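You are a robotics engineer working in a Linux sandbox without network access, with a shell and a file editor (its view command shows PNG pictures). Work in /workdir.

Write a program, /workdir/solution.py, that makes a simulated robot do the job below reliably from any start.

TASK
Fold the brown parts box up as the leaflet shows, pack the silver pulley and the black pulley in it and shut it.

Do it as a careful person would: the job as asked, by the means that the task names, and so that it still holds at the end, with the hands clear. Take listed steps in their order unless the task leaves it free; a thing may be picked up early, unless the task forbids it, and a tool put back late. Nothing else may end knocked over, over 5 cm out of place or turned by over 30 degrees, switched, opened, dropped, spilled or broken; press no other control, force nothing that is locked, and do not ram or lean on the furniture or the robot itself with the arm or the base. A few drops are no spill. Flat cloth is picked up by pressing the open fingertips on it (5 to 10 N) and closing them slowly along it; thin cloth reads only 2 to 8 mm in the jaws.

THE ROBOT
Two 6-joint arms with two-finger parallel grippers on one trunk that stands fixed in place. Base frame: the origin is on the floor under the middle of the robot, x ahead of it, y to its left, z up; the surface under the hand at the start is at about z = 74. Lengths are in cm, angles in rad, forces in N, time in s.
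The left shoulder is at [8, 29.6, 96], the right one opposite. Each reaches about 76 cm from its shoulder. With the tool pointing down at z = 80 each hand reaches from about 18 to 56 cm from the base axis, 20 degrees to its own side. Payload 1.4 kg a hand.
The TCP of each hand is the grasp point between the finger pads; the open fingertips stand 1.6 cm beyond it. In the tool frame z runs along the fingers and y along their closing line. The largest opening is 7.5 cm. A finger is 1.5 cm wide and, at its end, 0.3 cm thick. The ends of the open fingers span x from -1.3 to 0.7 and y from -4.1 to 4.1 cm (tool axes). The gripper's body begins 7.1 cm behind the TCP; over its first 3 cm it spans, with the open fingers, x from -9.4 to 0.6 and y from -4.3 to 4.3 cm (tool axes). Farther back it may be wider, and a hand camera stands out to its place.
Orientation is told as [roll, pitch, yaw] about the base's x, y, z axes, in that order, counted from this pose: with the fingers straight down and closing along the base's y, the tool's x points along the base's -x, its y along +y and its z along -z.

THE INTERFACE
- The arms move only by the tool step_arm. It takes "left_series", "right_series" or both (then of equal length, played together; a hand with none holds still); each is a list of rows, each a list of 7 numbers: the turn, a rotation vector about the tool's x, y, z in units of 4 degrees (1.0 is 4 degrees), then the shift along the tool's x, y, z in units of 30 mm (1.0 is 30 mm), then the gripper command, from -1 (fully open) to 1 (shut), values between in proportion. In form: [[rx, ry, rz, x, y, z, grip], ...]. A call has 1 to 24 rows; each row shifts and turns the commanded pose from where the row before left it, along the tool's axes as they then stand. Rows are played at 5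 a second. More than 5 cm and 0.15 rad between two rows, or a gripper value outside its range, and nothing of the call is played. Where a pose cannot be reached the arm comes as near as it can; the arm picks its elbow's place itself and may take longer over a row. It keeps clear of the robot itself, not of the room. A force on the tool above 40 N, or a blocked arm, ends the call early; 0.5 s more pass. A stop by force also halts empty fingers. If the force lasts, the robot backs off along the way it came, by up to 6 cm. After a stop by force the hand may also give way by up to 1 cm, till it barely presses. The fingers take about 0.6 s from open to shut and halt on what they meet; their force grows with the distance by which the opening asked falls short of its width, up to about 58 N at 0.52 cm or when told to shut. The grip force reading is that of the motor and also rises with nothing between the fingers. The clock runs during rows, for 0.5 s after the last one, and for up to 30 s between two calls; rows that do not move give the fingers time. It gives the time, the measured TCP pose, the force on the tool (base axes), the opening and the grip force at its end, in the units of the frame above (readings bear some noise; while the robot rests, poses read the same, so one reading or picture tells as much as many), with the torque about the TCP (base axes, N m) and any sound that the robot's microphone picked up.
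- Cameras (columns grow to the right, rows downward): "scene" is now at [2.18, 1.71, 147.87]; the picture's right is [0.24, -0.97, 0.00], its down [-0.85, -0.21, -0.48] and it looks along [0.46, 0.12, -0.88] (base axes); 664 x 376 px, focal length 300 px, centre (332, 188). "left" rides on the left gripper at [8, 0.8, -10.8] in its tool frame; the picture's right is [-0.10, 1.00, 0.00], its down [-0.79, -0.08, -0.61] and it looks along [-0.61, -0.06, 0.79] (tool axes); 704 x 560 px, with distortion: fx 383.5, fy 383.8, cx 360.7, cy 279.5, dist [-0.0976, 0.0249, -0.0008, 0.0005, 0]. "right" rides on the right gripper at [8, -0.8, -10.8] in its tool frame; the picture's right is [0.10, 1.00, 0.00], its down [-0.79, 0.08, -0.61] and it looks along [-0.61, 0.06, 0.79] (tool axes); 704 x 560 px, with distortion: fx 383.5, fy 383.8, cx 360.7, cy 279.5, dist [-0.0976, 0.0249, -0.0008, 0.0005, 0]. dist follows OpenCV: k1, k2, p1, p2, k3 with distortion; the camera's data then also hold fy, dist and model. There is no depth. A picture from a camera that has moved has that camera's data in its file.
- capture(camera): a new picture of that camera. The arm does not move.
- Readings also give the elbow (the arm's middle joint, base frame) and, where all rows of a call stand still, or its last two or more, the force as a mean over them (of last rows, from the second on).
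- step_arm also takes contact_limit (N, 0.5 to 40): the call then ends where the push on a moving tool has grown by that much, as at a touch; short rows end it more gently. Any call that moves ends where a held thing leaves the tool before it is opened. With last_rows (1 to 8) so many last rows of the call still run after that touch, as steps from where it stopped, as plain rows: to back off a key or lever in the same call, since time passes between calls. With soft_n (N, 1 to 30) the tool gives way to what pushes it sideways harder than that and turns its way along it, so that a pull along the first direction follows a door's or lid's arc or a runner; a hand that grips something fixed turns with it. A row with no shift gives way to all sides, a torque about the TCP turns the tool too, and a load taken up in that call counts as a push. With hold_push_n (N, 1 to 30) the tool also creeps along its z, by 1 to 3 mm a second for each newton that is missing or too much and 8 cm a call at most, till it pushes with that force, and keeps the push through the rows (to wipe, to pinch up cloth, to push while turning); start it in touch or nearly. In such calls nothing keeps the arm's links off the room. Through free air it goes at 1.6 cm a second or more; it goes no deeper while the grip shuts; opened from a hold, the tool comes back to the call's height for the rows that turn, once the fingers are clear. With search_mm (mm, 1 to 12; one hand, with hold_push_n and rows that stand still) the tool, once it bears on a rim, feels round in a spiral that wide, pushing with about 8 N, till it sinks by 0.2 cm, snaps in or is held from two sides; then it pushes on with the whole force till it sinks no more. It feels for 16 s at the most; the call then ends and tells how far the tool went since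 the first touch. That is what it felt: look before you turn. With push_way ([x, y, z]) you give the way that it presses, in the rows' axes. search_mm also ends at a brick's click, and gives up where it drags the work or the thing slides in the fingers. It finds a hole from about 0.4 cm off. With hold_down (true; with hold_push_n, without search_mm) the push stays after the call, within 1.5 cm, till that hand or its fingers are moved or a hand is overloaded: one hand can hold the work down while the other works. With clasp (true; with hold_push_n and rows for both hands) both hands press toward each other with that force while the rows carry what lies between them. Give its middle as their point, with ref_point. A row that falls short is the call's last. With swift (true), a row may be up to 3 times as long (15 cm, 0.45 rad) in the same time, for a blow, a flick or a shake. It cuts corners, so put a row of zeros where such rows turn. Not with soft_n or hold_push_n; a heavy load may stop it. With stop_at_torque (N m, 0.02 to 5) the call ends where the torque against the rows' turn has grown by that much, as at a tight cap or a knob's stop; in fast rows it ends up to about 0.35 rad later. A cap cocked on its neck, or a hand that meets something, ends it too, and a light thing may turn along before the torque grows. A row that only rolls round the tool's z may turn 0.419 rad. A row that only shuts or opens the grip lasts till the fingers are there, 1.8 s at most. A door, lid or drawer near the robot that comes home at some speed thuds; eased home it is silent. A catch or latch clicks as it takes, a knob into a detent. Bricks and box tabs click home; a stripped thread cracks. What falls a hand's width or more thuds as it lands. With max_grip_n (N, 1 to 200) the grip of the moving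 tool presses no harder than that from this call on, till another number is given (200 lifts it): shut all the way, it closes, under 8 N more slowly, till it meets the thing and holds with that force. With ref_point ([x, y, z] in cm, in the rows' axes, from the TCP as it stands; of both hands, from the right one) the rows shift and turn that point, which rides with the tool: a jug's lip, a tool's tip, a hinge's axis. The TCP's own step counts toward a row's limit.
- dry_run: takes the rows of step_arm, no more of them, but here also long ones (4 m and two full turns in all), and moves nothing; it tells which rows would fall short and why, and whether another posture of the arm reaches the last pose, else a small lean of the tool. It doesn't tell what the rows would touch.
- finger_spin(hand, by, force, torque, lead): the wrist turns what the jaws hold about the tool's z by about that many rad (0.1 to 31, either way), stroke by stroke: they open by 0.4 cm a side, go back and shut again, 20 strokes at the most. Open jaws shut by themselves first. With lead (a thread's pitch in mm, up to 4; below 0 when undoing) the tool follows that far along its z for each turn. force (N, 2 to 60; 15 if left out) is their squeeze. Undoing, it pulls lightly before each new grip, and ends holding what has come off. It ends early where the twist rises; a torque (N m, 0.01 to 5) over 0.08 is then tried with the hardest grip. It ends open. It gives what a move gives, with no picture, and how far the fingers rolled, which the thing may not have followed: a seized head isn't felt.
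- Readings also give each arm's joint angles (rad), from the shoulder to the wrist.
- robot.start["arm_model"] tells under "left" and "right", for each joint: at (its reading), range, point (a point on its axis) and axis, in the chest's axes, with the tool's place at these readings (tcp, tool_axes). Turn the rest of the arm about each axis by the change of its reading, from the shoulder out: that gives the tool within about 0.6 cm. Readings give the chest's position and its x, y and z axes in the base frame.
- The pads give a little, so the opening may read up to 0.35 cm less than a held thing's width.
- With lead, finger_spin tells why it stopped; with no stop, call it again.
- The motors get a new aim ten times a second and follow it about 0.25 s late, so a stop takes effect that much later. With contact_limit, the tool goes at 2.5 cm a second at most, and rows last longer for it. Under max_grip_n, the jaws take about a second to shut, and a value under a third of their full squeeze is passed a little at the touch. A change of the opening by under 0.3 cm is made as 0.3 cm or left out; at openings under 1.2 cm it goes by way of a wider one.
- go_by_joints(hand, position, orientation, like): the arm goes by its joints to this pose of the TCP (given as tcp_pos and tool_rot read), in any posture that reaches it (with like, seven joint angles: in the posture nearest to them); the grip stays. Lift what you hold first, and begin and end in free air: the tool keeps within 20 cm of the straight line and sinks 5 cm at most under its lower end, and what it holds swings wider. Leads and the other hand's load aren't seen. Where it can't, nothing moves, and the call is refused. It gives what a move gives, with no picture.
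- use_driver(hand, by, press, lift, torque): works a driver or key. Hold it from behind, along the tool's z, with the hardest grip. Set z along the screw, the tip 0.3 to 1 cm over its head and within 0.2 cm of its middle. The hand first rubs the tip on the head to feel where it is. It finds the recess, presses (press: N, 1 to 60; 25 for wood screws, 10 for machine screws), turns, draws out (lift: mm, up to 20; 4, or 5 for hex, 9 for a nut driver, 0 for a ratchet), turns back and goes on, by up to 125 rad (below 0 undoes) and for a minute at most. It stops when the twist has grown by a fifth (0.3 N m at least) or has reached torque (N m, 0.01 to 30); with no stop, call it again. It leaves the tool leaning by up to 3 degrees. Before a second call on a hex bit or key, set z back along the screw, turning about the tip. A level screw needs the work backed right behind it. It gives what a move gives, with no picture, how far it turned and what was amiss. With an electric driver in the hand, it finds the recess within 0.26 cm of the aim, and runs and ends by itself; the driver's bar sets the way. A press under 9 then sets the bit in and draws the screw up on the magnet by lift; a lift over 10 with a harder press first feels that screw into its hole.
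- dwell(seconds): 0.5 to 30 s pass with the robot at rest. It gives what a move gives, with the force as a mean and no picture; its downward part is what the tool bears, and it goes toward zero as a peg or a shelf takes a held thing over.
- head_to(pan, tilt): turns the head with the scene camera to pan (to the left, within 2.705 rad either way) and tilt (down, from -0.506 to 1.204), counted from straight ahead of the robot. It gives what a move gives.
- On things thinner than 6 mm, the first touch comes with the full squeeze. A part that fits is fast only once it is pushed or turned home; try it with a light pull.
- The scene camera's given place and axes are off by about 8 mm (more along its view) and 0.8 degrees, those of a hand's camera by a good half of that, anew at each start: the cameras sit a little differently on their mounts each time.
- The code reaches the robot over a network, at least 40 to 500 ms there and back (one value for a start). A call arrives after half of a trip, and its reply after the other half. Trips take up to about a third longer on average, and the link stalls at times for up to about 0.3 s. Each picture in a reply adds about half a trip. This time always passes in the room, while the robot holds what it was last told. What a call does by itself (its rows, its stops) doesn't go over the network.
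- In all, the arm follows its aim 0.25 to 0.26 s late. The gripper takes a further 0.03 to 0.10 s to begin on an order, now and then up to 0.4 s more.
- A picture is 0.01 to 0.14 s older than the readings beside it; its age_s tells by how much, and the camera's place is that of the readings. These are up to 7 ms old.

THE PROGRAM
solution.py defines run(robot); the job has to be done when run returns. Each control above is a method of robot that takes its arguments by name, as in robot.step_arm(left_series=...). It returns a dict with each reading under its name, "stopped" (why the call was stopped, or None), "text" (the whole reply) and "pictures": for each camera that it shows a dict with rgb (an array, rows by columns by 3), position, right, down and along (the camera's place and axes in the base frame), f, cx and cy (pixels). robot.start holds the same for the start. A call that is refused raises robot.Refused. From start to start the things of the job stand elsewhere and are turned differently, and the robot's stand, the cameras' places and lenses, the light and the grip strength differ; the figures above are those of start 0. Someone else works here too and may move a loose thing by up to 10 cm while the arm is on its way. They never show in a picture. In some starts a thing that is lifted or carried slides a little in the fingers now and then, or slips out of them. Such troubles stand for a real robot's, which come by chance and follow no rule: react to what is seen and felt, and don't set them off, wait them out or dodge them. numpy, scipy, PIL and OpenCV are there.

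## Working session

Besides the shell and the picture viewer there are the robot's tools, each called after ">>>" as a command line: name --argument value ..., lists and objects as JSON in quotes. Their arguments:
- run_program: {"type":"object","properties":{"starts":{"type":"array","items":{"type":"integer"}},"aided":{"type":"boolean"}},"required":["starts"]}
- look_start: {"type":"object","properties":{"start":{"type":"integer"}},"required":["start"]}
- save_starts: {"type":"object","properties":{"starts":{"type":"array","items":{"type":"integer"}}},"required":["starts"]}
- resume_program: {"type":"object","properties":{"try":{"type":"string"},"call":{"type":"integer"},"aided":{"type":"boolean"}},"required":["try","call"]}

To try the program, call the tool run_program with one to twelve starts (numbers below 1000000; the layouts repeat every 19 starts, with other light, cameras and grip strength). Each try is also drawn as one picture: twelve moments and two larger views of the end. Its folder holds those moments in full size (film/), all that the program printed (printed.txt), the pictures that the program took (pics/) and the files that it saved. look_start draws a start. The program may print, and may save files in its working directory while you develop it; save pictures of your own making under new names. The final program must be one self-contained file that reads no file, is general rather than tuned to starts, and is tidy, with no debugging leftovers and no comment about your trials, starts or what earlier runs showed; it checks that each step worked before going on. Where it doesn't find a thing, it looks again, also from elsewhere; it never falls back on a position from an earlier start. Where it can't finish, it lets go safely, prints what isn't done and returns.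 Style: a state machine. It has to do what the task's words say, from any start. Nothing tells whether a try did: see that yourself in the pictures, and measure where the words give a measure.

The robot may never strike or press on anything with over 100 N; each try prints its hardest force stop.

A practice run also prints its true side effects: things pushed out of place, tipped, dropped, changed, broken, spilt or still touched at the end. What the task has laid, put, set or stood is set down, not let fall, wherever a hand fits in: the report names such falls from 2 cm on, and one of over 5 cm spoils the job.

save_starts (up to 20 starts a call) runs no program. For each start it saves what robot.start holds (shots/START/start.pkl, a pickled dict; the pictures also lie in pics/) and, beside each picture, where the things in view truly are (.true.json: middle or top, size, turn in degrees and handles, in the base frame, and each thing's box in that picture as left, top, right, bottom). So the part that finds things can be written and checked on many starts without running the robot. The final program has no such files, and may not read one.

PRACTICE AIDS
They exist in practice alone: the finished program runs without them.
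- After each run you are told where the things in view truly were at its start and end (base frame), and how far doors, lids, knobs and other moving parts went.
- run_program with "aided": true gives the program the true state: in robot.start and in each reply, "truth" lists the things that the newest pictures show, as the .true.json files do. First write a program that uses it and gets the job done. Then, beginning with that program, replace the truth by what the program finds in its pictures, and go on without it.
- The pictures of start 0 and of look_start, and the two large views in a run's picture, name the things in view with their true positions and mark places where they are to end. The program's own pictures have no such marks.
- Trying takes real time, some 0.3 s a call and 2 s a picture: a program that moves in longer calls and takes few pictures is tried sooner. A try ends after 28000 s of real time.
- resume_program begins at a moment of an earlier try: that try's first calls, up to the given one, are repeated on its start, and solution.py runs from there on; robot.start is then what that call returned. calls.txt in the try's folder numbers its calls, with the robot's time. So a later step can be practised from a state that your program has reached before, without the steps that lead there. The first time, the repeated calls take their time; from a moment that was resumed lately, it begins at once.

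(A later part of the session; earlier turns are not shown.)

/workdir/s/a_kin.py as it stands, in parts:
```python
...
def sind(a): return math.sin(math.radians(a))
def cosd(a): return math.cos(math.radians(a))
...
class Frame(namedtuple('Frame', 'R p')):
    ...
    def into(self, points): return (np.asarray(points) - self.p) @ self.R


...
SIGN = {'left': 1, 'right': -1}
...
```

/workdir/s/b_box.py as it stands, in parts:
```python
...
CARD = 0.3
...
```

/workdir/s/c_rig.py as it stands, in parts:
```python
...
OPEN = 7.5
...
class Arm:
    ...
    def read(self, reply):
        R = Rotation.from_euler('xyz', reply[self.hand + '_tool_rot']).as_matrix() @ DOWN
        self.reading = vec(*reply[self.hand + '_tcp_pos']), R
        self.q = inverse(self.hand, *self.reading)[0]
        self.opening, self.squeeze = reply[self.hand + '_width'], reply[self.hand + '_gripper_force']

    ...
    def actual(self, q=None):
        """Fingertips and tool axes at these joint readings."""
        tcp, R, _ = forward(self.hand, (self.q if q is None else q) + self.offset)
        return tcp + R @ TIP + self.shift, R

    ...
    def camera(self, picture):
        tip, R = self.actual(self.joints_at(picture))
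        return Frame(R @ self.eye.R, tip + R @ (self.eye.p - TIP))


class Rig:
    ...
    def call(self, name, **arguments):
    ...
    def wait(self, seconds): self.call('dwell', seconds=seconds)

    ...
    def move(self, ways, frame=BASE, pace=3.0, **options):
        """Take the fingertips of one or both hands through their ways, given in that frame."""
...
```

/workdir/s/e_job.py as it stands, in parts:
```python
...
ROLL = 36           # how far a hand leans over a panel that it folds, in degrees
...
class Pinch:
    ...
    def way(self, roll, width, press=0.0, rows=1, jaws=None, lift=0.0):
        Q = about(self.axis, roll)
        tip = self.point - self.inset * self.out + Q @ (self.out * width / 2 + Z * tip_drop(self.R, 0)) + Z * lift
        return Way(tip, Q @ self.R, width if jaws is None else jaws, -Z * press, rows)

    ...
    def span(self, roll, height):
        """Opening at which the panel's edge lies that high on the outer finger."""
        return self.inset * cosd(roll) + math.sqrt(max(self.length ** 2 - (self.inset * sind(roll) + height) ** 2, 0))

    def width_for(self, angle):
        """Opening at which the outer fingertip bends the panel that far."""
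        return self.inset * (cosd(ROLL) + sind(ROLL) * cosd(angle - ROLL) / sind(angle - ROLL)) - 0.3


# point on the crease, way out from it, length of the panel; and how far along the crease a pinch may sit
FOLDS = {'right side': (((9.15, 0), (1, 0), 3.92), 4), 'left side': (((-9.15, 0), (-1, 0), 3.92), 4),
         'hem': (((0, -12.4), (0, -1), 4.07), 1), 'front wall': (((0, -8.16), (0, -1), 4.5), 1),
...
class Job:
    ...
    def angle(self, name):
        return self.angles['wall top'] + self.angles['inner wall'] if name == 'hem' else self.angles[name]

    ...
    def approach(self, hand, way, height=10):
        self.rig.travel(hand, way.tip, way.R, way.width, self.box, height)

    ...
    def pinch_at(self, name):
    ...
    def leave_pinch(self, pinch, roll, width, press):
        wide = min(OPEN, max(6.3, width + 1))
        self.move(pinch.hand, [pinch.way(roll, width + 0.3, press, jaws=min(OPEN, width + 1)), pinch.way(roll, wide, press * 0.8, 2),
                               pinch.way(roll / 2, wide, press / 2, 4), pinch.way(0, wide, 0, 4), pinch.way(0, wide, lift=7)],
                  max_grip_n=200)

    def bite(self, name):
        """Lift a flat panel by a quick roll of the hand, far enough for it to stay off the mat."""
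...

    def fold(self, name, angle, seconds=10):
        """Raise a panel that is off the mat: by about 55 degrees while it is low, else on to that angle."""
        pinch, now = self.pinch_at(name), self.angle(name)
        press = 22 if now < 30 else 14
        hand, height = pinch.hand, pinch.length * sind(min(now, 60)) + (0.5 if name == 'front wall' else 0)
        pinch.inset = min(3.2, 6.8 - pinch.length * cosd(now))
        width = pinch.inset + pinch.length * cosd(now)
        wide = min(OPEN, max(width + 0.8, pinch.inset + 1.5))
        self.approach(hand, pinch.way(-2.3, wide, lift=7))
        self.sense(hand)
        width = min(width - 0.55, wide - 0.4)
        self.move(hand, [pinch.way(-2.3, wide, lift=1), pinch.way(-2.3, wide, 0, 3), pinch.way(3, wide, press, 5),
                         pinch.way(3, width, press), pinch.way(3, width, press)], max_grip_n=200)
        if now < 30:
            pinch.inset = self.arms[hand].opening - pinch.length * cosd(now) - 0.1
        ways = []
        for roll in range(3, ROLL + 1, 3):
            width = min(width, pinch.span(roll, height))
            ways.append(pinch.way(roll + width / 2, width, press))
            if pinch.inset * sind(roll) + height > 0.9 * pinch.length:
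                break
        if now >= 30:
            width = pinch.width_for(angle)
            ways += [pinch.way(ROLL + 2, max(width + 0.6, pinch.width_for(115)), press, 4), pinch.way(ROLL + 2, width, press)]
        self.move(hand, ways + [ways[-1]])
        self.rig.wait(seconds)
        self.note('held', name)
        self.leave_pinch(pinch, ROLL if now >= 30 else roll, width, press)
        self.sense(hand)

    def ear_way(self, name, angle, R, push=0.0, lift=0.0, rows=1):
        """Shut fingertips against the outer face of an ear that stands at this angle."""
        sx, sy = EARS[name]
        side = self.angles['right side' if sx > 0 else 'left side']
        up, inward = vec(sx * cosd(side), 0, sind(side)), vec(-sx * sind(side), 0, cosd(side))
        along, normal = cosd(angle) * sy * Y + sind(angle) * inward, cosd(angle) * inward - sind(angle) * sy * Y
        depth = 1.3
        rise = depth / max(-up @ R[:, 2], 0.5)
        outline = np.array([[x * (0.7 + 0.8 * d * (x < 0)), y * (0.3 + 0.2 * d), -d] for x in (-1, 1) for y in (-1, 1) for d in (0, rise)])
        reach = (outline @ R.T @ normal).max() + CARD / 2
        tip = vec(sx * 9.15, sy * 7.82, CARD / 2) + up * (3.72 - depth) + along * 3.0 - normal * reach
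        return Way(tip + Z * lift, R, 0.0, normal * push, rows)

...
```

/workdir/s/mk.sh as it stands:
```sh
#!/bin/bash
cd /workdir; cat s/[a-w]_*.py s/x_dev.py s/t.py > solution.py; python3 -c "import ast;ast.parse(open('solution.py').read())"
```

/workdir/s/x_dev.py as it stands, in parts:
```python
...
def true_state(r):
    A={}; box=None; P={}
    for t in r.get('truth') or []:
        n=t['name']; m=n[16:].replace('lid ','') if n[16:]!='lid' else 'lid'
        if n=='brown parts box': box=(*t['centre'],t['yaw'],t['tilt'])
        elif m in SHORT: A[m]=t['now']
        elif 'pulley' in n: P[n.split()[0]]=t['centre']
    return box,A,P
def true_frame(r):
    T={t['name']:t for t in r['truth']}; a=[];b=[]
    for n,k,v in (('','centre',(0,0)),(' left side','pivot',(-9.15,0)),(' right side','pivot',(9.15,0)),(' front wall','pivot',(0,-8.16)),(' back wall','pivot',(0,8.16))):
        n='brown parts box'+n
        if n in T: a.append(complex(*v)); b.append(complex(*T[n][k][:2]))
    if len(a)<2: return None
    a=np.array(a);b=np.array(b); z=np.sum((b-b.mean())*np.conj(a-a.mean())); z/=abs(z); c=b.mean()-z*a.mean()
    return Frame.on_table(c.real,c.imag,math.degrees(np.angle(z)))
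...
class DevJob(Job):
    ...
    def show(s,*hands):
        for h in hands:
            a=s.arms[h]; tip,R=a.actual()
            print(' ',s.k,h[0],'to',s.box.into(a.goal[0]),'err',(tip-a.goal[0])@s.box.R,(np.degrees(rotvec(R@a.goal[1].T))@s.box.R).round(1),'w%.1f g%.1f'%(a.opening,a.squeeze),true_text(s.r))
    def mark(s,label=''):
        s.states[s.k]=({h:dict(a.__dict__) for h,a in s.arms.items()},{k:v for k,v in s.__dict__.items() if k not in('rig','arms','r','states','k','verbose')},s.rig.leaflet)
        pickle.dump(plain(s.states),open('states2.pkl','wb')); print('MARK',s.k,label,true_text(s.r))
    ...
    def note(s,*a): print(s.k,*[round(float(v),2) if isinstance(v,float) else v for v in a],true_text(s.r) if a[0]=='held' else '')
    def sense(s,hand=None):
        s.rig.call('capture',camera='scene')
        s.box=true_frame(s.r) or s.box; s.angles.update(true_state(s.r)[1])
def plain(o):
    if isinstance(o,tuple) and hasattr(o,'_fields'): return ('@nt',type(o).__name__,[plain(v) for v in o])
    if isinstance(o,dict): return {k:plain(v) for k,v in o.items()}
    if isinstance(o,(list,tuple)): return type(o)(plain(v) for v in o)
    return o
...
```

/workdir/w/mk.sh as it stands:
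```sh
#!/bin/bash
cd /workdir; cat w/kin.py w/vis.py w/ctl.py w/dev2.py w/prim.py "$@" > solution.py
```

```bash
cd /workdir; cat > s/t.py <<'E'
def run(robot):
    j=DevJob(robot,'040',110); j.sense()
    name='left side'
    pinch, now = j.pinch_at(name), j.angle(name)
    press=16
    hand, height = pinch.hand, pinch.length * sind(min(now, 60))
    pinch.inset = min(3.2, 6.8 - pinch.length * cosd(now))
    width = pinch.inset + pinch.length * cosd(now)
    wide = min(OPEN, max(width + 0.8, pinch.inset + 1.5))
    j.approach(hand, pinch.way(-2.3, wide, lift=7))
    j.verbose=True
    width = min(width - 0.55, wide - 0.4)
    j.move(hand, [pinch.way(-2.3, wide, lift=1), pinch.way(-2.3, wide, 0, 3), pinch.way(3, wide, press, 5),
                         pinch.way(3, width, press), pinch.way(3, width, press)], max_grip_n=200)
    ways = []
    for roll in range(3, ROLL + 1, 3):
        width = min(width, pinch.span(roll, height))
        ways.append(pinch.way(roll + width / 2, width, press))
        if pinch.inset * sind(roll) + height > 0.9 * pinch.length:
            break
    j.move(hand,ways)
    for w in (3.0,2.4,2.0,1.6,1.25,0.9,0.55):
        j.move(hand,[pinch.way(ROLL+2,w,press,3),pinch.way(ROLL+2,w,press,2)])
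    j.rig.wait(15); j.show(hand)
    j.leave_pinch(pinch, ROLL, w, press)
    j.sense(); j.mark()
E
s/mk.sh
```

```text
(no output)
```

>>> resume_program --try "040_start6" --call 110 --aided true

```text
start 6: the program ran to its end; ended at 342 s after 17 calls; force stops 0; side effects: none; picture: runs/041_start6/film.png
truly, at the start (base frame, cm): brown parts box middle [34.8, 3.3, 74.1], turned -19.0 degrees; silver pulley middle [51.8, -10.0, 75.3], turned 134.0 degrees; brown parts box inside top [34.9, 3.5, 74.3], turned -19.0 degrees; black pulley middle [29.3, -18.9, 75.3], turned 109.0 degrees; brown parts box left back ear middle [27.6, 16.4, 74.1], turned to 0.0 degrees (shut 90.0, open 0.0); brown parts box back wall middle [38.1, 12.9, 74.1], turned to -0.0 degrees (shut 90.0, open 0.0); brown parts box left side middle [24.3, 6.9, 74.1], turned to 0.0 degrees (shut 90.0, open 0.0); brown parts box left lid wing middle [31.7, 25.5, 74.1], turned to 0.0 degrees (shut 90.0, open 0.0); brown parts box lid middle [41.2, 22.0, 74.1], turned to 0.0 degrees (shut 90.0, open 0.0); brown parts box inner wall middle [30.1, -10.5, 74.1], turned to 0.0 degrees (shut 90.0, open 0.0); brown parts box right back ear middle [48.6, 9.3, 74.1], turned to 0.0 degrees (shut 90.0, open 0.0); brown parts box left front ear middle [21.0, -2.8, 74.1], turned to 0.0 degrees (shut 90.0, open 0.0); brown parts box wall top middle [30.8, -8.4, 74.1], turned to 0.0 degrees (shut 90.0, open 0.0); brown parts box front wall middle [31.6, -6.3, 74.1], turned to -0.0 degrees (shut 90.0, open 0.0); brown parts box right side middle [45.3, -0.3, 74.1], turned to 0.0 degrees (shut 90.0, open 0.0); brown parts box right lid wing middle [50.9, 19.0, 74.1], turned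 to 0.0 degrees (shut 90.0, open 0.0)
truly, at the end (base frame, cm): brown parts box middle [42.2, 10.6, 74.2], turned -3.0 degrees; silver pulley middle [51.8, -10.0, 75.3], turned 134.0 degrees; brown parts box inside top [42.2, 10.8, 74.3], turned -3.0 degrees; black pulley middle [29.3, -18.9, 75.3], turned 109.0 degrees; brown parts box left side middle [32.7, 11.1, 76.1], turned to 77.5 degrees (shut 90.0, open 0.0); brown parts box back wall middle [42.7, 20.8, 74.2], turned to 0.0 degrees (shut 90.0, open 0.0); brown parts box left front ear middle [32.2, 0.8, 76.0], turned to -1.3 degrees (shut 90.0, open 0.0); brown parts box left lid wing middle [32.9, 31.1, 74.2], turned to 0.0 degrees (shut 90.0, open 0.0); brown parts box front wall middle [41.8, 0.5, 74.2], turned to 0.1 degrees (shut 90.0, open 0.0); brown parts box lid middle [43.1, 30.3, 74.2], turned to -0.0 degrees (shut 90.0, open 0.0); brown parts box wall top middle [41.7, -1.8, 74.2], turned to -0.0 degrees (shut 90.0, open 0.0); brown parts box right side middle [52.0, 10.2, 76.0], turned to 71.4 degrees (shut 90.0, open 0.0); brown parts box right back ear middle [52.4, 20.3, 76.0], turned to 0.0 degrees (shut 90.0, open 0.0); brown parts box right front ear middle [49.4, 1.9, 76.7], turned to 75.9 degrees (shut 90.0, open 0.0); brown parts box inner wall middle [41.6, -4.0, 74.2], turned to -0.0 degrees (shut 90.0, open 0.0); brown parts box right lid wing middle [53.3, 30.2, 74.2], turned to 0.1 degrees (shut 90.0, open 0.0)
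truly, parts that move: brown parts box left back ear turns from 90 (shut) to 0 (open) degrees: 0 at the start, -1.4 to 0.1 on the way, -1.4 at the end; brown parts box back wall turns from 90 (shut) to 0 (open) degrees: -0 at the start, -0 to 0.3 on the way, 0 at the end; brown parts box left side turns from 90 (shut) to 0 (open) degrees: 0 at the start, 0 to 132.5 on the way, 77.5 at the end; brown parts box left lid wing turns from 90 (shut) to 0 (open) degrees: 0 at the start, 0 to 0 on the way, 0 at the end; brown parts box lid turns from 90 (shut) to 0 (open) degrees: 0 at the start, -0.1 to 0 on the way, -0 at the end; brown parts box inner wall turns from 90 (shut) to 0 (open) degrees: 0 at the start, 0 to 0 on the way, -0 at the end; brown parts box right back ear turns from 90 (shut) to 0 (open) degrees: 0 at the start, 0 to 0 on the way, 0 at the end; brown parts box left front ear turns from 90 (shut) to 0 (open) degrees: 0 at the start, -1.4 to 0 on the way, -1.3 at the end
111 pinch left side left [-9.15  4.    0.3 ] 12.0 
  114 l to [-8.72  4.    0.59] err [-0.58  0.65 -0.37] [ 2.4  0.  -1.1] w5.5 g0.1 LS=53 RS=71 RFE=76 B(39.9,11.3,74.1,-3.0,0)
  115 l to [-8.03  4.    1.22] err [-0.75  0.56 -0.34] [ 1.8 -0.1 -1.6] w4.5 g0.1 LS=83 RS=71 RFE=76 B(39.9,11.3,74.1,-3.0,0)
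  116 l to [-7.04  4.    1.34] err [-0.95  0.49 -0.16] [ 1.4  1.2 -1.7] w2.9 g0.1 LS=115 RS=71 RFE=76 B(39.9,11.3,74.1,-3.0,0)
  117 l to [-6.81  4.    1.15] err [-1.07  0.52 -0.15] [ 1.5  1.9 -1.8] w2.3 g0.1 LS=123 RS=71 RFE=76 B(39.9,11.3,74.1,-3.0,0)
  118 l to [-6.65  4.    1.03] err [-1.13  0.52 -0.12] [ 1.6  1.6 -1.8] w1.9 g0.1 LS=127 RS=71 RFE=76 B(39.9,11.3,74.1,-3.0,0)
  119 l to [-6.49  4.    0.91] err [-1.43  0.6  -0.07] [ 1.7  3.2 -1.9] w1.6 g0.1 LS=130 RS=71 RFE=76 B(40.0,11.3,74.1,-3.0,0)
  120 l to [-6.35  4.    0.8 ] err [-1.7   0.6  -0.06] [ 1.6  3.6 -1.9] w1.3 g1.1 LS=132 RS=71 RFE=76 B(40.0,11.3,74.1,-3.0,0)
   NOTE 121 stopped in row 2 (left hand): the held thing left the tool; the commanded pose is now the measured one
  121 l to [-6.22  4.    0.69] err [-2.63  0.42  0.89] [ 0.9  6.2 -1.8] w0.7 g2.7 LS=124 RS=71 RFE=76 B(40.2,11.2,74.1,-2.0,0)
  122 l to [-6.22  4.    0.69] err [-1.7   0.61 -0.15] [ 1.9  3.4 -1.9] w0.8 g0.0 LS=130 RS=71 RFE=76 B(40.7,11.2,74.1,-3.0,0)
   NOTE 123 stopped in row 4 (left hand): the held thing left the tool; the commanded pose is now the measured one
  123 l to [-6.08  4.    0.58] err [-2.51  0.48  0.71] [ 1.3  6.  -1.9] w0.5 g2.4 LS=126 RS=71 RFE=76 B(40.6,11.2,74.2,-3.0,1)
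  124 l to [-6.08  4.    0.58] err [-1.68  0.71 -0.16] [ 2.1  3.5 -2. ] w0.5 g0.0 LS=128 RS=71 RFE=76 B(41.3,11.2,74.1,-3.0,0)
  125 l to [-6.08  4.    0.58] err [-1.56  0.72 -0.17] [ 2.2  3.3 -2.1] w0.5 g0.1 LS=128 RS=71 RFE=76 B(41.4,11.2,74.1,-3.0,0)
  126 l to [-9.1   4.    7.45] err [ 0.1   0.06 -1.  ] [ 0.1 -1.5 -0.4] w6.3 g0.2 LS=78 RS=71 RFE=76 B(42.2,10.6,74.2,-3.0,0)
MARK 127  LS=78 RS=71 RFE=76 B(42.2,10.6,74.2,-3.0,0)
```

```bash
cd /workdir; python3 - <<'E'
import re
s=open('s/e_job.py').read()
a=s.index("    def width_for(self, angle):"); b=s.index("# point on the crease, way out from it")
s=s[:a]+'''    def touching(self, angle, along, height=0.0):
        """Roll and opening at which a point of the panel's outer face lies that high on the outer finger."""
        out = self.inset + along * cosd(angle) + CARD / 2 * sind(angle)
        up = along * sind(angle) - CARD / 2 * (1 + cosd(angle))
        return math.degrees(math.atan2(up, out) - math.asin(height / math.hypot(out, up))), math.sqrt(out ** 2 + up ** 2 - height ** 2)

    def inset_at(self, tip, R, width):
        """Where the inner finger really stands."""
        ends = [tip + side * R[:, 1] * width / 2 for side in (-1, 1)]
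        return max((self.point - end) @ self.out for end in ends)


'''+s[b:]
a=s.index("    def fold(self, name, angle, seconds=10):"); b=s.index("    def ear_way(")
s=s[:a]+'''    def lift(self, name, seconds=10):
        """Raise a panel that is just off the mat by rolling the hand with its edge held on the outer finger."""
        pinch, now, press = self.pinch_at(name), self.angle(name), 22
        hand, height = pinch.hand, pinch.length * sind(now) + (0.5 if name == 'front wall' else 0)
        pinch.inset = min(3.2, 6.8 - pinch.length * cosd(now))
        width = pinch.inset + pinch.length * cosd(now)
        wide = min(OPEN, width + 0.8)
        self.approach(hand, pinch.way(-2.3, wide, lift=7))
        self.sense(hand)
        width -= 0.55
        self.move(hand, [pinch.way(-2.3, wide, lift=1), pinch.way(-2.3, wide, 0, 3), pinch.way(3, wide, press, 5),
                         pinch.way(3, width, press), pinch.way(3, width, press)], max_grip_n=200)
        pinch.inset = self.arms[hand].opening - pinch.length * cosd(now) - 0.1
        ways = []
        for roll in range(3, ROLL + 1, 3):
            width = min(width, pinch.span(roll, height))
            ways.append(pinch.way(roll + width / 2, width, press))
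            if pinch.inset * sind(roll) + height > 0.9 * pinch.length:
                break
        self.move(hand, ways + [ways[-1]])
        self.rig.wait(seconds)
        self.note('held', name)
        self.leave_pinch(pinch, roll, width, press)
        self.sense(hand)

    def fold(self, name, angle, seconds=15):
        """Bend a panel that stands well up over to that angle and hold it there, so that the crease sets."""
        pinch, now, press = self.pinch_at(name), self.angle(name), 20
        hand, arm, length = pinch.hand, self.arms[pinch.hand], pinch.length
        pinch.inset = min(5.0, 6.7 - length * cosd(min(now, 90)))
        wide = min(OPEN, pinch.inset + max(length * cosd(now), 0.3) + 1)
        self.approach(hand, pinch.way(-2.3, wide, lift=7))
        self.sense(hand)
        ways = [pinch.way(-2.3, wide, lift=1), pinch.way(-2.3, wide, 0, 3), pinch.way(3, wide, press, 5)]
        along = min(length - 0.9, pinch.inset * sind(ROLL) + CARD)
        for t in np.linspace(0.1, 1, 10):
            roll, width = pinch.touching(now + t * (118 - now), length, (1 - t) * (length * sind(now) - CARD) + t * (length - along))
            ways.append(pinch.way(min(roll, ROLL) + 2, width, press))
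        self.move(hand, ways + ways[-1:], max_grip_n=200)
        for stage in (np.linspace(125, (125 + angle) / 2, 4), np.linspace((125 + angle) / 2, angle, 4)[1:]):
            tip, R = arm.actual()
            pinch.inset = pinch.inset_at(self.box.into(tip), self.box.R.T @ R, arm.opening)
            along = min(along, pinch.inset * sind(ROLL + 2) + CARD)
            self.note('inset', pinch.inset, along)
            ways = [pinch.way(roll + 2, width, press, 2) for roll, width in (pinch.touching(a, along) for a in stage)]
            self.move(hand, ways)
        self.rig.wait(seconds)
        self.note('held', name)
        self.leave_pinch(pinch, *pinch.touching(angle, along), press)
        self.sense(hand)

'''+s[b:]
open('s/e_job.py','w').write(s)
E
cat > s/t.py <<'E'
def run(robot):
    j=DevJob(robot,'040',110); j.sense(); j.verbose=True
    j.fold('left side',150); j.mark()
    j.bite('right wing'); j.mark()
    j.lift('right wing'); j.mark()
    j.fold('right wing',165); j.mark()
E
s/mk.sh
```

```text
(no output)
```

>>> resume_program --try "040_start6" --call 110 --aided true

```text
start 6: the program ran to its end; ended at 411 s after 34 calls; force stops 0; side effects: none; picture: runs/042_start6/film.png
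truly, at the start (base frame, cm): brown parts box middle [34.8, 3.3, 74.1], turned -19.0 degrees; silver pulley middle [51.8, -10.0, 75.3], turned 134.0 degrees; brown parts box inside top [34.9, 3.5, 74.3], turned -19.0 degrees; black pulley middle [29.3, -18.9, 75.3], turned 109.0 degrees; brown parts box left back ear middle [27.6, 16.4, 74.1], turned to 0.0 degrees (shut 90.0, open 0.0); brown parts box back wall middle [38.1, 12.9, 74.1], turned to -0.0 degrees (shut 90.0, open 0.0); brown parts box left side middle [24.3, 6.9, 74.1], turned to 0.0 degrees (shut 90.0, open 0.0); brown parts box left lid wing middle [31.7, 25.5, 74.1], turned to 0.0 degrees (shut 90.0, open 0.0); brown parts box lid middle [41.2, 22.0, 74.1], turned to 0.0 degrees (shut 90.0, open 0.0); brown parts box inner wall middle [30.1, -10.5, 74.1], turned to 0.0 degrees (shut 90.0, open 0.0); brown parts box right back ear middle [48.6, 9.3, 74.1], turned to 0.0 degrees (shut 90.0, open 0.0); brown parts box left front ear middle [21.0, -2.8, 74.1], turned to 0.0 degrees (shut 90.0, open 0.0); brown parts box wall top middle [30.8, -8.4, 74.1], turned to 0.0 degrees (shut 90.0, open 0.0); brown parts box front wall middle [31.6, -6.3, 74.1], turned to -0.0 degrees (shut 90.0, open 0.0); brown parts box right side middle [45.3, -0.3, 74.1], turned to 0.0 degrees (shut 90.0, open 0.0); brown parts box right lid wing middle [50.9, 19.0, 74.1], turned to 0.0 degrees (shut 90.0, open 0.0)
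truly, at the end (base frame, cm): brown parts box middle [40.3, 11.1, 74.2], turned -3.0 degrees; silver pulley middle [51.8, -10.0, 75.3], turned 134.0 degrees; brown parts box inside top [40.3, 11.3, 74.3], turned -3.0 degrees; black pulley middle [29.3, -18.9, 75.3], turned 109.0 degrees; brown parts box right lid wing middle [51.5, 30.5, 74.2], turned to 0.1 degrees (shut 90.0, open 0.0); brown parts box lid middle [41.4, 30.8, 74.1], turned to 0.1 degrees (shut 90.0, open 0.0); brown parts box lid flap middle [41.9, 40.0, 74.2], turned to 0.1 degrees (shut 90.0, open 0.0); brown parts box right back ear middle [50.6, 20.6, 76.0], turned to 0.0 degrees (shut 90.0, open 0.0); brown parts box back wall middle [40.8, 21.2, 74.2], turned to -0.1 degrees (shut 90.0, open 0.0); brown parts box left lid wing middle [31.2, 31.7, 74.2], turned to 0.0 degrees (shut 90.0, open 0.0); brown parts box left back ear middle [31.4, 21.7, 76.1], turned to -0.5 degrees (shut 90.0, open 0.0); brown parts box right side middle [50.0, 10.6, 76.0], turned to 71.4 degrees (shut 90.0, open 0.0); brown parts box left side middle [30.8, 11.7, 76.1], turned to 81.3 degrees (shut 90.0, open 0.0); leaflet middle [71.7, 10.3, 87.3], turned -97.0 degrees; brown parts box right front ear middle [47.3, 2.3, 76.7], turned to 75.9 degrees (shut 90.0, open 0.0); brown parts box front wall middle [39.7, 1.0, 74.2], turned to 0.0 degrees (shut 90.0, open 0.0)
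truly, parts that move: brown parts box left back ear turns from 90 (shut) to 0 (open) degrees: 0 at the start, -6 to 0.1 on the way, -0.5 at the end; brown parts box back wall turns from 90 (shut) to 0 (open) degrees: -0 at the start, -0.1 to -0 on the way, -0.1 at the end; brown parts box left side turns from 90 (shut) to 0 (open) degrees: 0 at the start, 0 to 137.2 on the way, 81.3 at the end; brown parts box left lid wing turns from 90 (shut) to 0 (open) degrees: 0 at the start, 0 to 0 on the way, 0 at the end; brown parts box lid turns from 90 (shut) to 0 (open) degrees: 0 at the start, 0 to 0.1 on the way, 0.1 at the end; brown parts box inner wall turns from 90 (shut) to 0 (open) degrees: 0 at the start, 0 to 0 on the way, -0 at the end; brown parts box right back ear turns from 90 (shut) to 0 (open) degrees: 0 at the start, 0 to 0 on the way, 0 at the end; brown parts box left front ear turns from 90 (shut) to 0 (open) degrees: 0 at the start, -6.1 to 0 on the way, -0.5 at the end
-3.0,0)
120 pinch right wing left [ 8.68 23.3   0.3 ] 0.0 
  121 l to [10.1  23.3   6.18] err [-8.53 -7.82  3.69] [-4.2 -3.2 66.4] w4.6 g0.1 LS=81 RS=71 RFE=76 B(40.0,11.1,74.2,-3.0,0)
  122 l to [10.1  23.3   6.18] err [ 0.01 -0.17  0.16] [-0. -0. -0.] w4.6 g0.0 LS=81 RS=71 RFE=76 B(40.0,11.1,74.2,-3.0,0)
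  124 l to [10.1  23.3   0.18] err [-0.06 -0.09 -0.2 ] [-0.3  0.1  0.1] w4.6 g0.2 LS=81 RS=71 RFE=76 B(40.0,11.1,74.2,-3.0,0)
  125 l to [ 9.8  23.3   0.23] err [-0.33 -0.12 -0.53] [-0.2  0.8 -0.1] w4.0 g0.0 LS=81 RS=71 RFE=76 B(40.1,11.1,74.2,-3.0,0)
  126 l to [ 9.8  23.3   0.23] err [-0.27 -0.14 -0.47] [-0.2  1.  -0.2] w3.7 g15.2 LS=81 RS=71 RFE=76 B(40.1,11.1,74.2,-3.0,0)
  127 l to [ 9.19 23.3   1.48] err [-0.96 -0.14 -0.78] [0.  2.5 0. ] w1.3 g0.0 LS=81 RS=71 RFE=76 B(40.1,11.1,74.2,-3.0,0)
  128 l to [10.93 23.3   7.3 ] err [-0.2  -0.07 -0.68] [-0.1  0.4 -0.1] w6.3 g0.0 LS=81 RS=71 RFE=76 B(40.1,11.1,74.2,-3.0,0)
MARK 129  LS=81 RS=71 RFE=76 B(40.1,11.1,74.2,-3.0,0)
129 pinch right wing left [ 8.68 23.3   0.3 ] 0.0 
  130 l to [ 9.05 23.3   7.16] err [ 0.34 -0.03  0.15] [ 0.1 -0.4 -0.1] w7.1 g0.0 LS=81 RS=71 RFE=76 B(40.1,11.1,74.2,-3.0,0)
  132 l to [ 8.37 23.3   0.45] err [-0.45 -0.11 -0.54] [ 0.   1.5 -0.1] w5.8 g0.0 LS=81 RS=71 RFE=76 B(40.2,11.1,74.2,-3.0,0)
  133 l to [ 8.01 23.3   1.8 ] err [-0.88 -0.07 -0.18] [0.4 2.4 0.1] w4.7 g0.1 LS=81 RS=71 RFE=76 B(40.2,11.1,74.2,-3.0,0)
134 held right wing LS=81 RS=71 RFE=76 B(40.2,11.1,74.2,-3.0,0)
  135 l to [ 9.27 23.3   7.3 ] err [-0.06 -0.11 -0.51] [-0.1  0.4 -0.3] w6.3 g0.2 LS=81 RS=71 RFE=76 B(40.2,11.1,74.2,-3.0,0)
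MARK 136  LS=81 RS=71 RFE=76 B(40.2,11.1,74.2,-3.0,0)
136 pinch right wing left [ 8.68 23.3   0.3 ] 0.0 
  137 l to [ 8.87 23.3   7.15] err [ 0.17 -0.12  0.09] [-0.  -0.4 -0.2] w7.5 g0.1 LS=81 RS=71 RFE=76 B(40.2,11.1,74.2,-3.0,0)
  139 l to [ 6.46 23.3   1.33] err [-0.28 -0.1  -0.09] [ 0.3  1.3 -0.1] w3.3 g0.1 LS=81 RS=71 RFE=76 B(40.3,11.1,74.2,-3.0,0)
139 inset 3.84 2.24 
  140 l to [ 5.86 23.3   0.96] err [ 0.1  -0.09 -0.11] [-0.  -0.  -0.3] w2.6 g0.1 LS=81 RS=71 RFE=76 B(40.3,11.1,74.2,-3.0,0)
140 inset 3.8 2.24 
  141 l to [ 5.71 23.3   0.62] err [ 0.01 -0.27 -0.31] [-0.8  0.4 -0.6] w1.9 g0.1 LS=81 RS=71 RFE=76 B(40.3,11.1,74.2,-3.0,0)
142 held right wing LS=81 RS=71 RFE=76 B(40.3,11.1,74.2,-3.0,0)
  143 l to [ 8.03 23.3   7.3 ] err [ 0.09 -0.05 -0.49] [-0.1  0.2 -0.4] w6.3 g0.1 LS=81 RS=71 RFE=76 B(40.3,11.1,74.2,-3.0,0)
MARK 144  LS=81 RS=71 RFE=76 B(40.3,11.1,74.2,-3.0,0)
```

```bash
cd /workdir; head -12 runs/042_start6/printed.txt; cat w/crops.py; ls runs/042_start6/pics | head -30
```

```text
111 pinch left side left [-9.15  4.    0.3 ] 12.0 
  112 r to [ -8.08 -52.81  25.84] err [ 0.27  0.1  -0.06] [ 0.  -0.3  0. ] w1.5 g0.0 LS=42 RS=71 RFE=76 B(39.8,11.2,74.2,-3.0,0)
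  113 l to [-9.11  4.    7.29] err [0.08 0.19 0.04] [ 0.4 -0.3 -0.2] w7.5 g0.1 LS=42 RS=71 RFE=76 B(39.8,11.2,74.2,-3.0,0)
  115 l to [-6.73  4.    1.56] err [-0.66  0.53 -0.14] [ 1.3  0.6 -1.4] w3.7 g0.1 LS=116 RS=71 RFE=76 B(39.8,11.3,74.1,-3.0,0)
115 inset 3.2 2.27 
  116 l to [-6.64  4.    1.18] err [-0.69  0.49 -0.08] [ 1.3  1.5 -1.6] w2.0 g1.9 LS=136 RS=71 LFE=-3 RFE=76 LBE=-3 B(39.8,11.3,74.1,-3.0,0)
116 inset 2.52 1.85 
  117 l to [-7.01  4.    0.87] err [-0.89  0.55 -0.01] [ 1.1  2.2 -1.4] w1.3 g3.7 LS=137 RS=71 LFE=-6 RFE=76 LBE=-6 B(39.8,11.3,74.1,-3.0,0)
118 held left side LS=137 RS=71 LFE=-6 RFE=76 LBE=-6 B(39.8,11.3,74.1,-3.0,0)
  119 l to [-9.78  4.    7.45] err [-0.27 -0.02 -0.25] [-0.3  0.4 -0.3] w6.3 g0.0 LS=81 RS=71 RFE=76 B(40.0,11.1,74.2,-3.0,0)
MARK 120  LS=81 RS=71 RFE=76 B(40.0,11.1,74.2,-3.0,0)
120 pinch right wing left [ 8.68 23.3   0.3 ] 0.0 
import sys,glob,subprocess
from PIL import Image, ImageDraw
# crops.py cam cols scale box [first last] [run]
cam,cols,sc=sys.argv[1],int(sys.argv[2]),float(sys.argv[3]); box=eval(sys.argv[4])
sl=eval(sys.argv[5]) if len(sys.argv)>5 else slice(1,None)
R=sys.argv[6] if len(sys.argv)>6 else sorted(glob.glob('/workdir/runs/*'))[-1]
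fs=sorted(glob.glob(f'{R}/pics/*_{cam}.png'))
fs=fs[sl] if isinstance(sl,slice) else [fs[i] for i in sl]
W,H=int((box[2]-box[0])*sc),int((box[3]-box[1])*sc)
im=Image.new('RGB',(W*cols,H*((len(fs)+cols-1)//cols)))
for j,f in enumerate(fs):
    t=Image.open(f).crop(box).resize((W,H),Image.LANCZOS); ImageDraw.Draw(t).text((3,3),f.split('/')[-1][:-4],fill=(255,255,0)); im.paste(t,((j%cols)*W,(j//cols)*H))
im.save('/workdir/w/a.png')
148_scene.json
148_scene.png
149_scene.json
149_scene.png
152_scene.json
152_scene.png
159_scene.json
159_scene.png
162_scene.json
162_scene.png
168_scene.json
168_scene.png
170_scene.json
170_scene.png
176_scene.json
176_scene.png
178_scene.json
178_scene.png
185_scene.json
185_scene.png
```

```bash
cd /workdir; cat > s/t.py <<'E'
def bite(j,name,inset,r0,grip,steps,press=24):
        pinch = j.pinch_at(name)
        pinch.inset = inset
        hand, span = pinch.hand, pinch.inset + pinch.length
        wide = span + 0.6
        j.approach(hand, pinch.way(-3, wide, lift=6))
        j.sense(hand)
        j.move(hand, [pinch.way(r0-1, wide, lift=1), pinch.way(r0-1, wide, 0, 3), pinch.way(r0-1, wide, press / 3, 2)], max_grip_n=200)
        j.move(hand, [pinch.way(r0, span, press / 3, 2), pinch.way(r0, span, press, 2)])
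        j.move(hand, [pinch.way(r0, span, press, jaws=0), pinch.way(r0, span, press, 4, jaws=0)], max_grip_n=grip)
        j.show(hand)
        span = j.arms[hand].opening
        for st in steps:
            j.move(hand, [pinch.way(roll, min(span, pinch.span(roll, 0.1)), press, jaws=0) for roll in st]); j.show(hand)
            print('      ',j.arms[hand].opening,j.arms[hand].squeeze,true_state(j.r)[1].get(name))
        j.leave_pinch(pinch, st[-1], span, press)
        j.sense(hand); j.mark()
def run(robot):
    j=DevJob(robot,'042',120); j.sense()
    bite(j,'right wing',0.9,-2,18,[(1,4),(7,10),(13,16),(19,22),(25,28)])
    bite(j,'right wing',0.9,-4,18,[(1,4),(7,10),(13,16),(19,22),(25,28)])
E
s/mk.sh
```

```text
(no output)
```

>>> resume_program --try "042_start6" --call 120 --aided true

```text
start 6: the program ran to its end; ended at 384 s after 26 calls; force stops 0; side effects: none; picture: runs/043_start6/film.png
truly, at the start (base frame, cm): brown parts box middle [34.8, 3.3, 74.1], turned -19.0 degrees; silver pulley middle [51.8, -10.0, 75.3], turned 134.0 degrees; brown parts box inside top [34.9, 3.5, 74.3], turned -19.0 degrees; black pulley middle [29.3, -18.9, 75.3], turned 109.0 degrees; brown parts box left back ear middle [27.6, 16.4, 74.1], turned to 0.0 degrees (shut 90.0, open 0.0); brown parts box back wall middle [38.1, 12.9, 74.1], turned to -0.0 degrees (shut 90.0, open 0.0); brown parts box left side middle [24.3, 6.9, 74.1], turned to 0.0 degrees (shut 90.0, open 0.0); brown parts box left lid wing middle [31.7, 25.5, 74.1], turned to 0.0 degrees (shut 90.0, open 0.0); brown parts box lid middle [41.2, 22.0, 74.1], turned to 0.0 degrees (shut 90.0, open 0.0); brown parts box inner wall middle [30.1, -10.5, 74.1], turned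 to 0.0 degrees (shut 90.0, open 0.0); brown parts box right back ear middle [48.6, 9.3, 74.1], turned to 0.0 degrees (shut 90.0, open 0.0); brown parts box left front ear middle [21.0, -2.8, 74.1], turned to 0.0 degrees (shut 90.0, open 0.0); brown parts box wall top middle [30.8, -8.4, 74.1], turned to 0.0 degrees (shut 90.0, open 0.0); brown parts box front wall middle [31.6, -6.3, 74.1], turned to -0.0 degrees (shut 90.0, open 0.0); brown parts box right side middle [45.3, -0.3, 74.1], turned to 0.0 degrees (shut 90.0, open 0.0); brown parts box right lid wing middle [50.9, 19.0, 74.1], turned to 0.0 degrees (shut 90.0, open 0.0)
truly, at the end (base frame, cm): brown parts box middle [40.1, 11.1, 74.2], turned -3.0 degrees; silver pulley middle [51.8, -10.0, 75.3], turned 134.0 degrees; brown parts box inside top [40.1, 11.3, 74.3], turned -3.0 degrees; black pulley middle [29.3, -18.9, 75.3], turned 109.0 degrees; brown parts box right lid wing middle [51.2, 30.6, 74.3], turned to 4.5 degrees (shut 90.0, open 0.0); brown parts box lid middle [41.0, 30.8, 74.2], turned to 0.0 degrees (shut 90.0, open 0.0); brown parts box right back ear middle [50.3, 20.7, 76.0], turned to 0.0 degrees (shut 90.0, open 0.0); brown parts box lid flap middle [41.4, 40.0, 74.2], turned to 0.1 degrees (shut 90.0, open 0.0); brown parts box back wall middle [40.6, 21.2, 74.2], turned to -0.0 degrees (shut 90.0, open 0.0); brown parts box left lid wing middle [30.9, 31.5, 74.2], turned to 0.0 degrees (shut 90.0, open 0.0); brown parts box right side middle [49.9, 10.7, 76.0], turned to 71.4 degrees (shut 90.0, open 0.0); brown parts box left back ear middle [31.1, 21.6, 76.1], turned to -0.5 degrees (shut 90.0, open 0.0); leaflet middle [71.7, 10.3, 87.3], turned -97.0 degrees; brown parts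 box left side middle [30.7, 11.6, 76.1], turned to 81.3 degrees (shut 90.0, open 0.0); brown parts box right front ear middle [47.3, 2.4, 76.7], turned to 75.9 degrees (shut 90.0, open 0.0); brown parts box front wall middle [39.7, 1.0, 74.2], turned to 0.0 degrees (shut 90.0, open 0.0)
truly, parts that move: brown parts box left back ear turns from 90 (shut) to 0 (open) degrees: 0 at the start, -6 to 0.1 on the way, -0.5 at the end; brown parts box back wall turns from 90 (shut) to 0 (open) degrees: -0 at the start, -0.1 to -0 on the way, -0 at the end; brown parts box left side turns from 90 (shut) to 0 (open) degrees: 0 at the start, 0 to 137.2 on the way, 81.3 at the end; brown parts box left lid wing turns from 90 (shut) to 0 (open) degrees: 0 at the start, 0 to 0 on the way, 0 at the end; brown parts box lid turns from 90 (shut) to 0 (open) degrees: 0 at the start, 0 to 0.1 on the way, 0 at the end; brown parts box inner wall turns from 90 (shut) to 0 (open) degrees: 0 at the start, 0 to 0 on the way, -0 at the end; brown parts box right back ear turns from 90 (shut) to 0 (open) degrees: 0 at the start, 0 to 0 on the way, 0 at the end; brown parts box left front ear turns from 90 (shut) to 0 (open) degrees: 0 at the start, -6.1 to 0 on the way, -0.5 at the end
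121 pinch right wing left [ 8.68 23.3   0.3 ] 0.0 
  127 l to [ 9.8  23.3   0.23] err [-0.31 -0.17 -0.5 ] [-0.   1.  -0.3] w3.6 g15.4 LS=81 RS=71 RFE=76 B(40.1,11.1,74.2,-3.0,0)
  128 l to [ 9.59 23.3   0.43] err [-0.43 -0.12 -0.56] [ 0.2  1.2 -0.2] w3.6 g16.8 LS=81 RS=71 RFE=76 RW=8 B(40.1,11.1,74.2,-3.0,0)
       3.61 16.8 7.9
  129 l to [ 9.57 23.3   0.62] err [-1.25 -0.14 -0.72] [ 0.3  2.9 -0.1] w2.2 g0.0 LS=81 RS=71 RFE=76 B(40.1,11.1,74.2,-3.0,0)
       2.21 0.0 0.1
  130 l to [ 9.52 23.3   0.8 ] err [-2.28 -0.13 -1.04] [0.5 4.8 0. ] w0.1 g0.1 LS=81 RS=71 RFE=76 B(40.1,11.1,74.2,-3.0,0)
       0.06 0.1 0.1
  131 l to [ 9.46 23.3   0.98] err [-2.   -0.11 -1.02] [0.5 4.6 0.1] w0.0 g0.0 LS=81 RS=71 RFE=76 B(40.1,11.1,74.2,-3.0,0)
       0.04 0.0 0.1
  132 l to [ 9.38 23.3   1.15] err [-1.8  -0.11 -1.06] [0.2 4.5 0.2] w0.0 g0.1 LS=81 RS=71 RFE=76 B(40.1,11.1,74.2,-3.0,0)
       0.04 0.1 0.1
MARK 134  LS=81 RS=71 RFE=76 B(40.1,11.1,74.2,-3.0,0)
134 pinch right wing left [ 8.68 23.3   0.3 ] 0.0 
  139 l to [ 9.8  23.3   0.16] err [-0.07 -0.07 -0.45] [-0.   0.2 -0.2] w3.0 g14.3 LS=81 RS=71 RFE=76 B(40.1,11.1,74.2,-3.0,0)
  140 l to [ 9.3  23.3   0.41] err [ 0.03 -0.04 -0.54] [ 0.4  0.3 -0.2] w3.0 g16.4 LS=81 RS=71 RFE=76 RW=9 B(40.1,11.1,74.2,-3.0,0)
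       3.02 16.4 9.1
  141 l to [ 9.28 23.3   0.56] err [-0.07 -0.05 -0.56] [ 0.5  0.7 -0.1] w3.0 g15.6 LS=81 RS=71 RFE=76 RW=15 B(40.1,11.1,74.2,-3.0,0)
       3.0 15.6 15.0
  142 l to [ 9.24 23.3   0.72] err [-0.14 -0.01 -0.57] [ 0.3  0.7 -0. ] w3.0 g14.0 LS=81 RS=71 RFE=76 RW=21 B(40.1,11.1,74.2,-3.0,0)
       2.98 14.0 21.1
  143 l to [ 9.19 23.3   0.87] err [-0.3  -0.02 -0.62] [ 0.7  1.1 -0.2] w1.8 g0.0 LS=81 RS=71 RFE=76 RW=4 B(40.2,11.1,74.2,-3.0,0)
       1.76 0.0 4.5
  144 l to [ 9.12 23.3   1.01] err [-0.79 -0.06 -0.97] [ 0.4  2.3 -0.2] w0.0 g33.4 LS=81 RS=71 RFE=76 RW=4 B(40.2,11.1,74.2,-3.0,0)
       0.0 33.4 4.5
MARK 146  LS=81 RS=71 RFE=76 RW=4 B(40.1,11.1,74.2,-3.0,0)
```

```bash
cd /workdir; cat >> s/x_dev.py <<'E'
def keep(j,cams,label=''):
    for c in cams:
        r=j.rig.call('capture',camera=c); p=r['pictures'][c]
        eye=j.arms[c].camera(p) if c in SIGN else None
        pickle.dump(plain(dict(cam=c,pic=dict(p),eye=eye,box=true_frame(r) or j.box,angles={**j.angles,**true_state(r)[1]},label=label,opening={h:a.opening for h,a in j.arms.items()},
            poses={h:a.actual() for h,a in j.arms.items()})),open(f'view_{j.k:03d}_{c}.pkl','wb'))
E
cat > s/t.py <<'E'
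def run(robot):
    j=DevJob(robot,'042',120); j.sense()
    keep(j,['scene','left'])
    for name in ('right wing','flap','left wing','hem','right side'):
        pinch=j.pinch_at(name); pinch.inset=0.9
        j.approach(pinch.hand, pinch.way(-3, 5, lift=7))
        keep(j,['scene',pinch.hand],name)
E
s/mk.sh
```

```text
(no output)
```

>>> resume_program --try "042_start6" --call 120 --aided true

```text
start 6: the program ran to its end; ended at 363 s after 20 calls; force stops 0; side effects: none; picture: runs/044_start6/film.png
truly, at the start (base frame, cm): brown parts box middle [34.8, 3.3, 74.1], turned -19.0 degrees; silver pulley middle [51.8, -10.0, 75.3], turned 134.0 degrees; brown parts box inside top [34.9, 3.5, 74.3], turned -19.0 degrees; black pulley middle [29.3, -18.9, 75.3], turned 109.0 degrees; brown parts box left back ear middle [27.6, 16.4, 74.1], turned to 0.0 degrees (shut 90.0, open 0.0); brown parts box back wall middle [38.1, 12.9, 74.1], turned to -0.0 degrees (shut 90.0, open 0.0); brown parts box left side middle [24.3, 6.9, 74.1], turned to 0.0 degrees (shut 90.0, open 0.0); brown parts box left lid wing middle [31.7, 25.5, 74.1], turned to 0.0 degrees (shut 90.0, open 0.0); brown parts box lid middle [41.2, 22.0, 74.1], turned to 0.0 degrees (shut 90.0, open 0.0); brown parts box inner wall middle [30.1, -10.5, 74.1], turned to 0.0 degrees (shut 90.0, open 0.0); brown parts box right back ear middle [48.6, 9.3, 74.1], turned to 0.0 degrees (shut 90.0, open 0.0); brown parts box left front ear middle [21.0, -2.8, 74.1], turned to 0.0 degrees (shut 90.0, open 0.0); brown parts box wall top middle [30.8, -8.4, 74.1], turned to 0.0 degrees (shut 90.0, open 0.0); brown parts box front wall middle [31.6, -6.3, 74.1], turned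 to -0.0 degrees (shut 90.0, open 0.0); brown parts box right side middle [45.3, -0.3, 74.1], turned to 0.0 degrees (shut 90.0, open 0.0); brown parts box right lid wing middle [50.9, 19.0, 74.1], turned to 0.0 degrees (shut 90.0, open 0.0)
truly, at the end (base frame, cm): brown parts box middle [40.0, 11.1, 74.2], turned -3.0 degrees; silver pulley middle [51.8, -10.0, 75.3], turned 134.0 degrees; brown parts box inside top [40.0, 11.3, 74.3], turned -3.0 degrees; black pulley middle [29.3, -18.9, 75.3], turned 109.0 degrees; brown parts box right side middle [49.8, 10.6, 76.0], turned to 71.4 degrees (shut 90.0, open 0.0); brown parts box right back ear middle [50.2, 20.7, 76.0], turned to 0.0 degrees (shut 90.0, open 0.0); brown parts box right front ear middle [47.2, 2.3, 76.7], turned to 75.9 degrees (shut 90.0, open 0.0); brown parts box back wall middle [40.5, 21.2, 74.2], turned to -0.0 degrees (shut 90.0, open 0.0); brown parts box right lid wing middle [51.1, 30.6, 74.2], turned to 0.0 degrees (shut 90.0, open 0.0); brown parts box front wall middle [39.5, 1.0, 74.2], turned to 0.0 degrees (shut 90.0, open 0.0); leaflet middle [71.7, 10.3, 87.3], turned -97.0 degrees; brown parts box lid middle [40.9, 30.8, 74.1], turned to 0.0 degrees (shut 90.0, open 0.0); brown parts box wall top middle [39.4, -1.3, 74.2], turned to -0.0 degrees (shut 90.0, open 0.0); brown parts box left side middle [30.6, 11.5, 76.1], turned to 81.3 degrees (shut 90.0, open 0.0); brown parts box left back ear middle [31.0, 21.6, 76.1], turned to -0.5 degrees (shut 90.0, open 0.0); brown parts box inner wall middle [39.3, -3.6, 74.2], turned to -0.0 degrees (shut 90.0, open 0.0)
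truly, parts that move: brown parts box left back ear turns from 90 (shut) to 0 (open) degrees: 0 at the start, -0.5 to 0 on the way, -0.5 at the end; brown parts box back wall turns from 90 (shut) to 0 (open) degrees: -0 at the start, -0 to -0 on the way, -0 at the end; brown parts box left side turns from 90 (shut) to 0 (open) degrees: 0 at the start, 0 to 81.3 on the way, 81.3 at the end; brown parts box left lid wing turns from 90 (shut) to 0 (open) degrees: 0 at the start, 0 to 0 on the way, 0 at the end; brown parts box lid turns from 90 (shut) to 0 (open) degrees: 0 at the start, 0 to 0 on the way, 0 at the end; brown parts box inner wall turns from 90 (shut) to 0 (open) degrees: 0 at the start, 0 to 0 on the way, -0 at the end; brown parts box right back ear turns from 90 (shut) to 0 (open) degrees: 0 at the start, 0 to 0 on the way, 0 at the end; brown parts box left front ear turns from 90 (shut) to 0 (open) degrees: 0 at the start, -0.5 to 0 on the way, -0.5 at the end
123 pinch right wing left [ 8.68 23.3   0.3 ] 0.0 
127 pinch flap left [-3.   27.34  0.3 ] 0.0 
130 pinch left wing left [-8.68 20.8   0.3 ] 0.0 
133 pinch hem left [  0.  -12.4   0.3] 0.0 
137 pinch right side left [9.15 4.   0.3 ] 0.0
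```

```bash
cd /workdir; ls runs/044_start6/; python3 w/crops.py left 3 0.9 "(0,0,704,560)" "slice(0,None)"
```

```text
calls.txt
film
film.png
pics
printed.txt
solution.py
view_122_scene.pkl
view_123_left.pkl
view_126_scene.pkl
view_127_left.pkl
view_129_scene.pkl
view_130_left.pkl
view_132_scene.pkl
view_133_left.pkl
view_136_scene.pkl
view_137_left.pkl
view_139_scene.pkl
view_140_left.pkl
```

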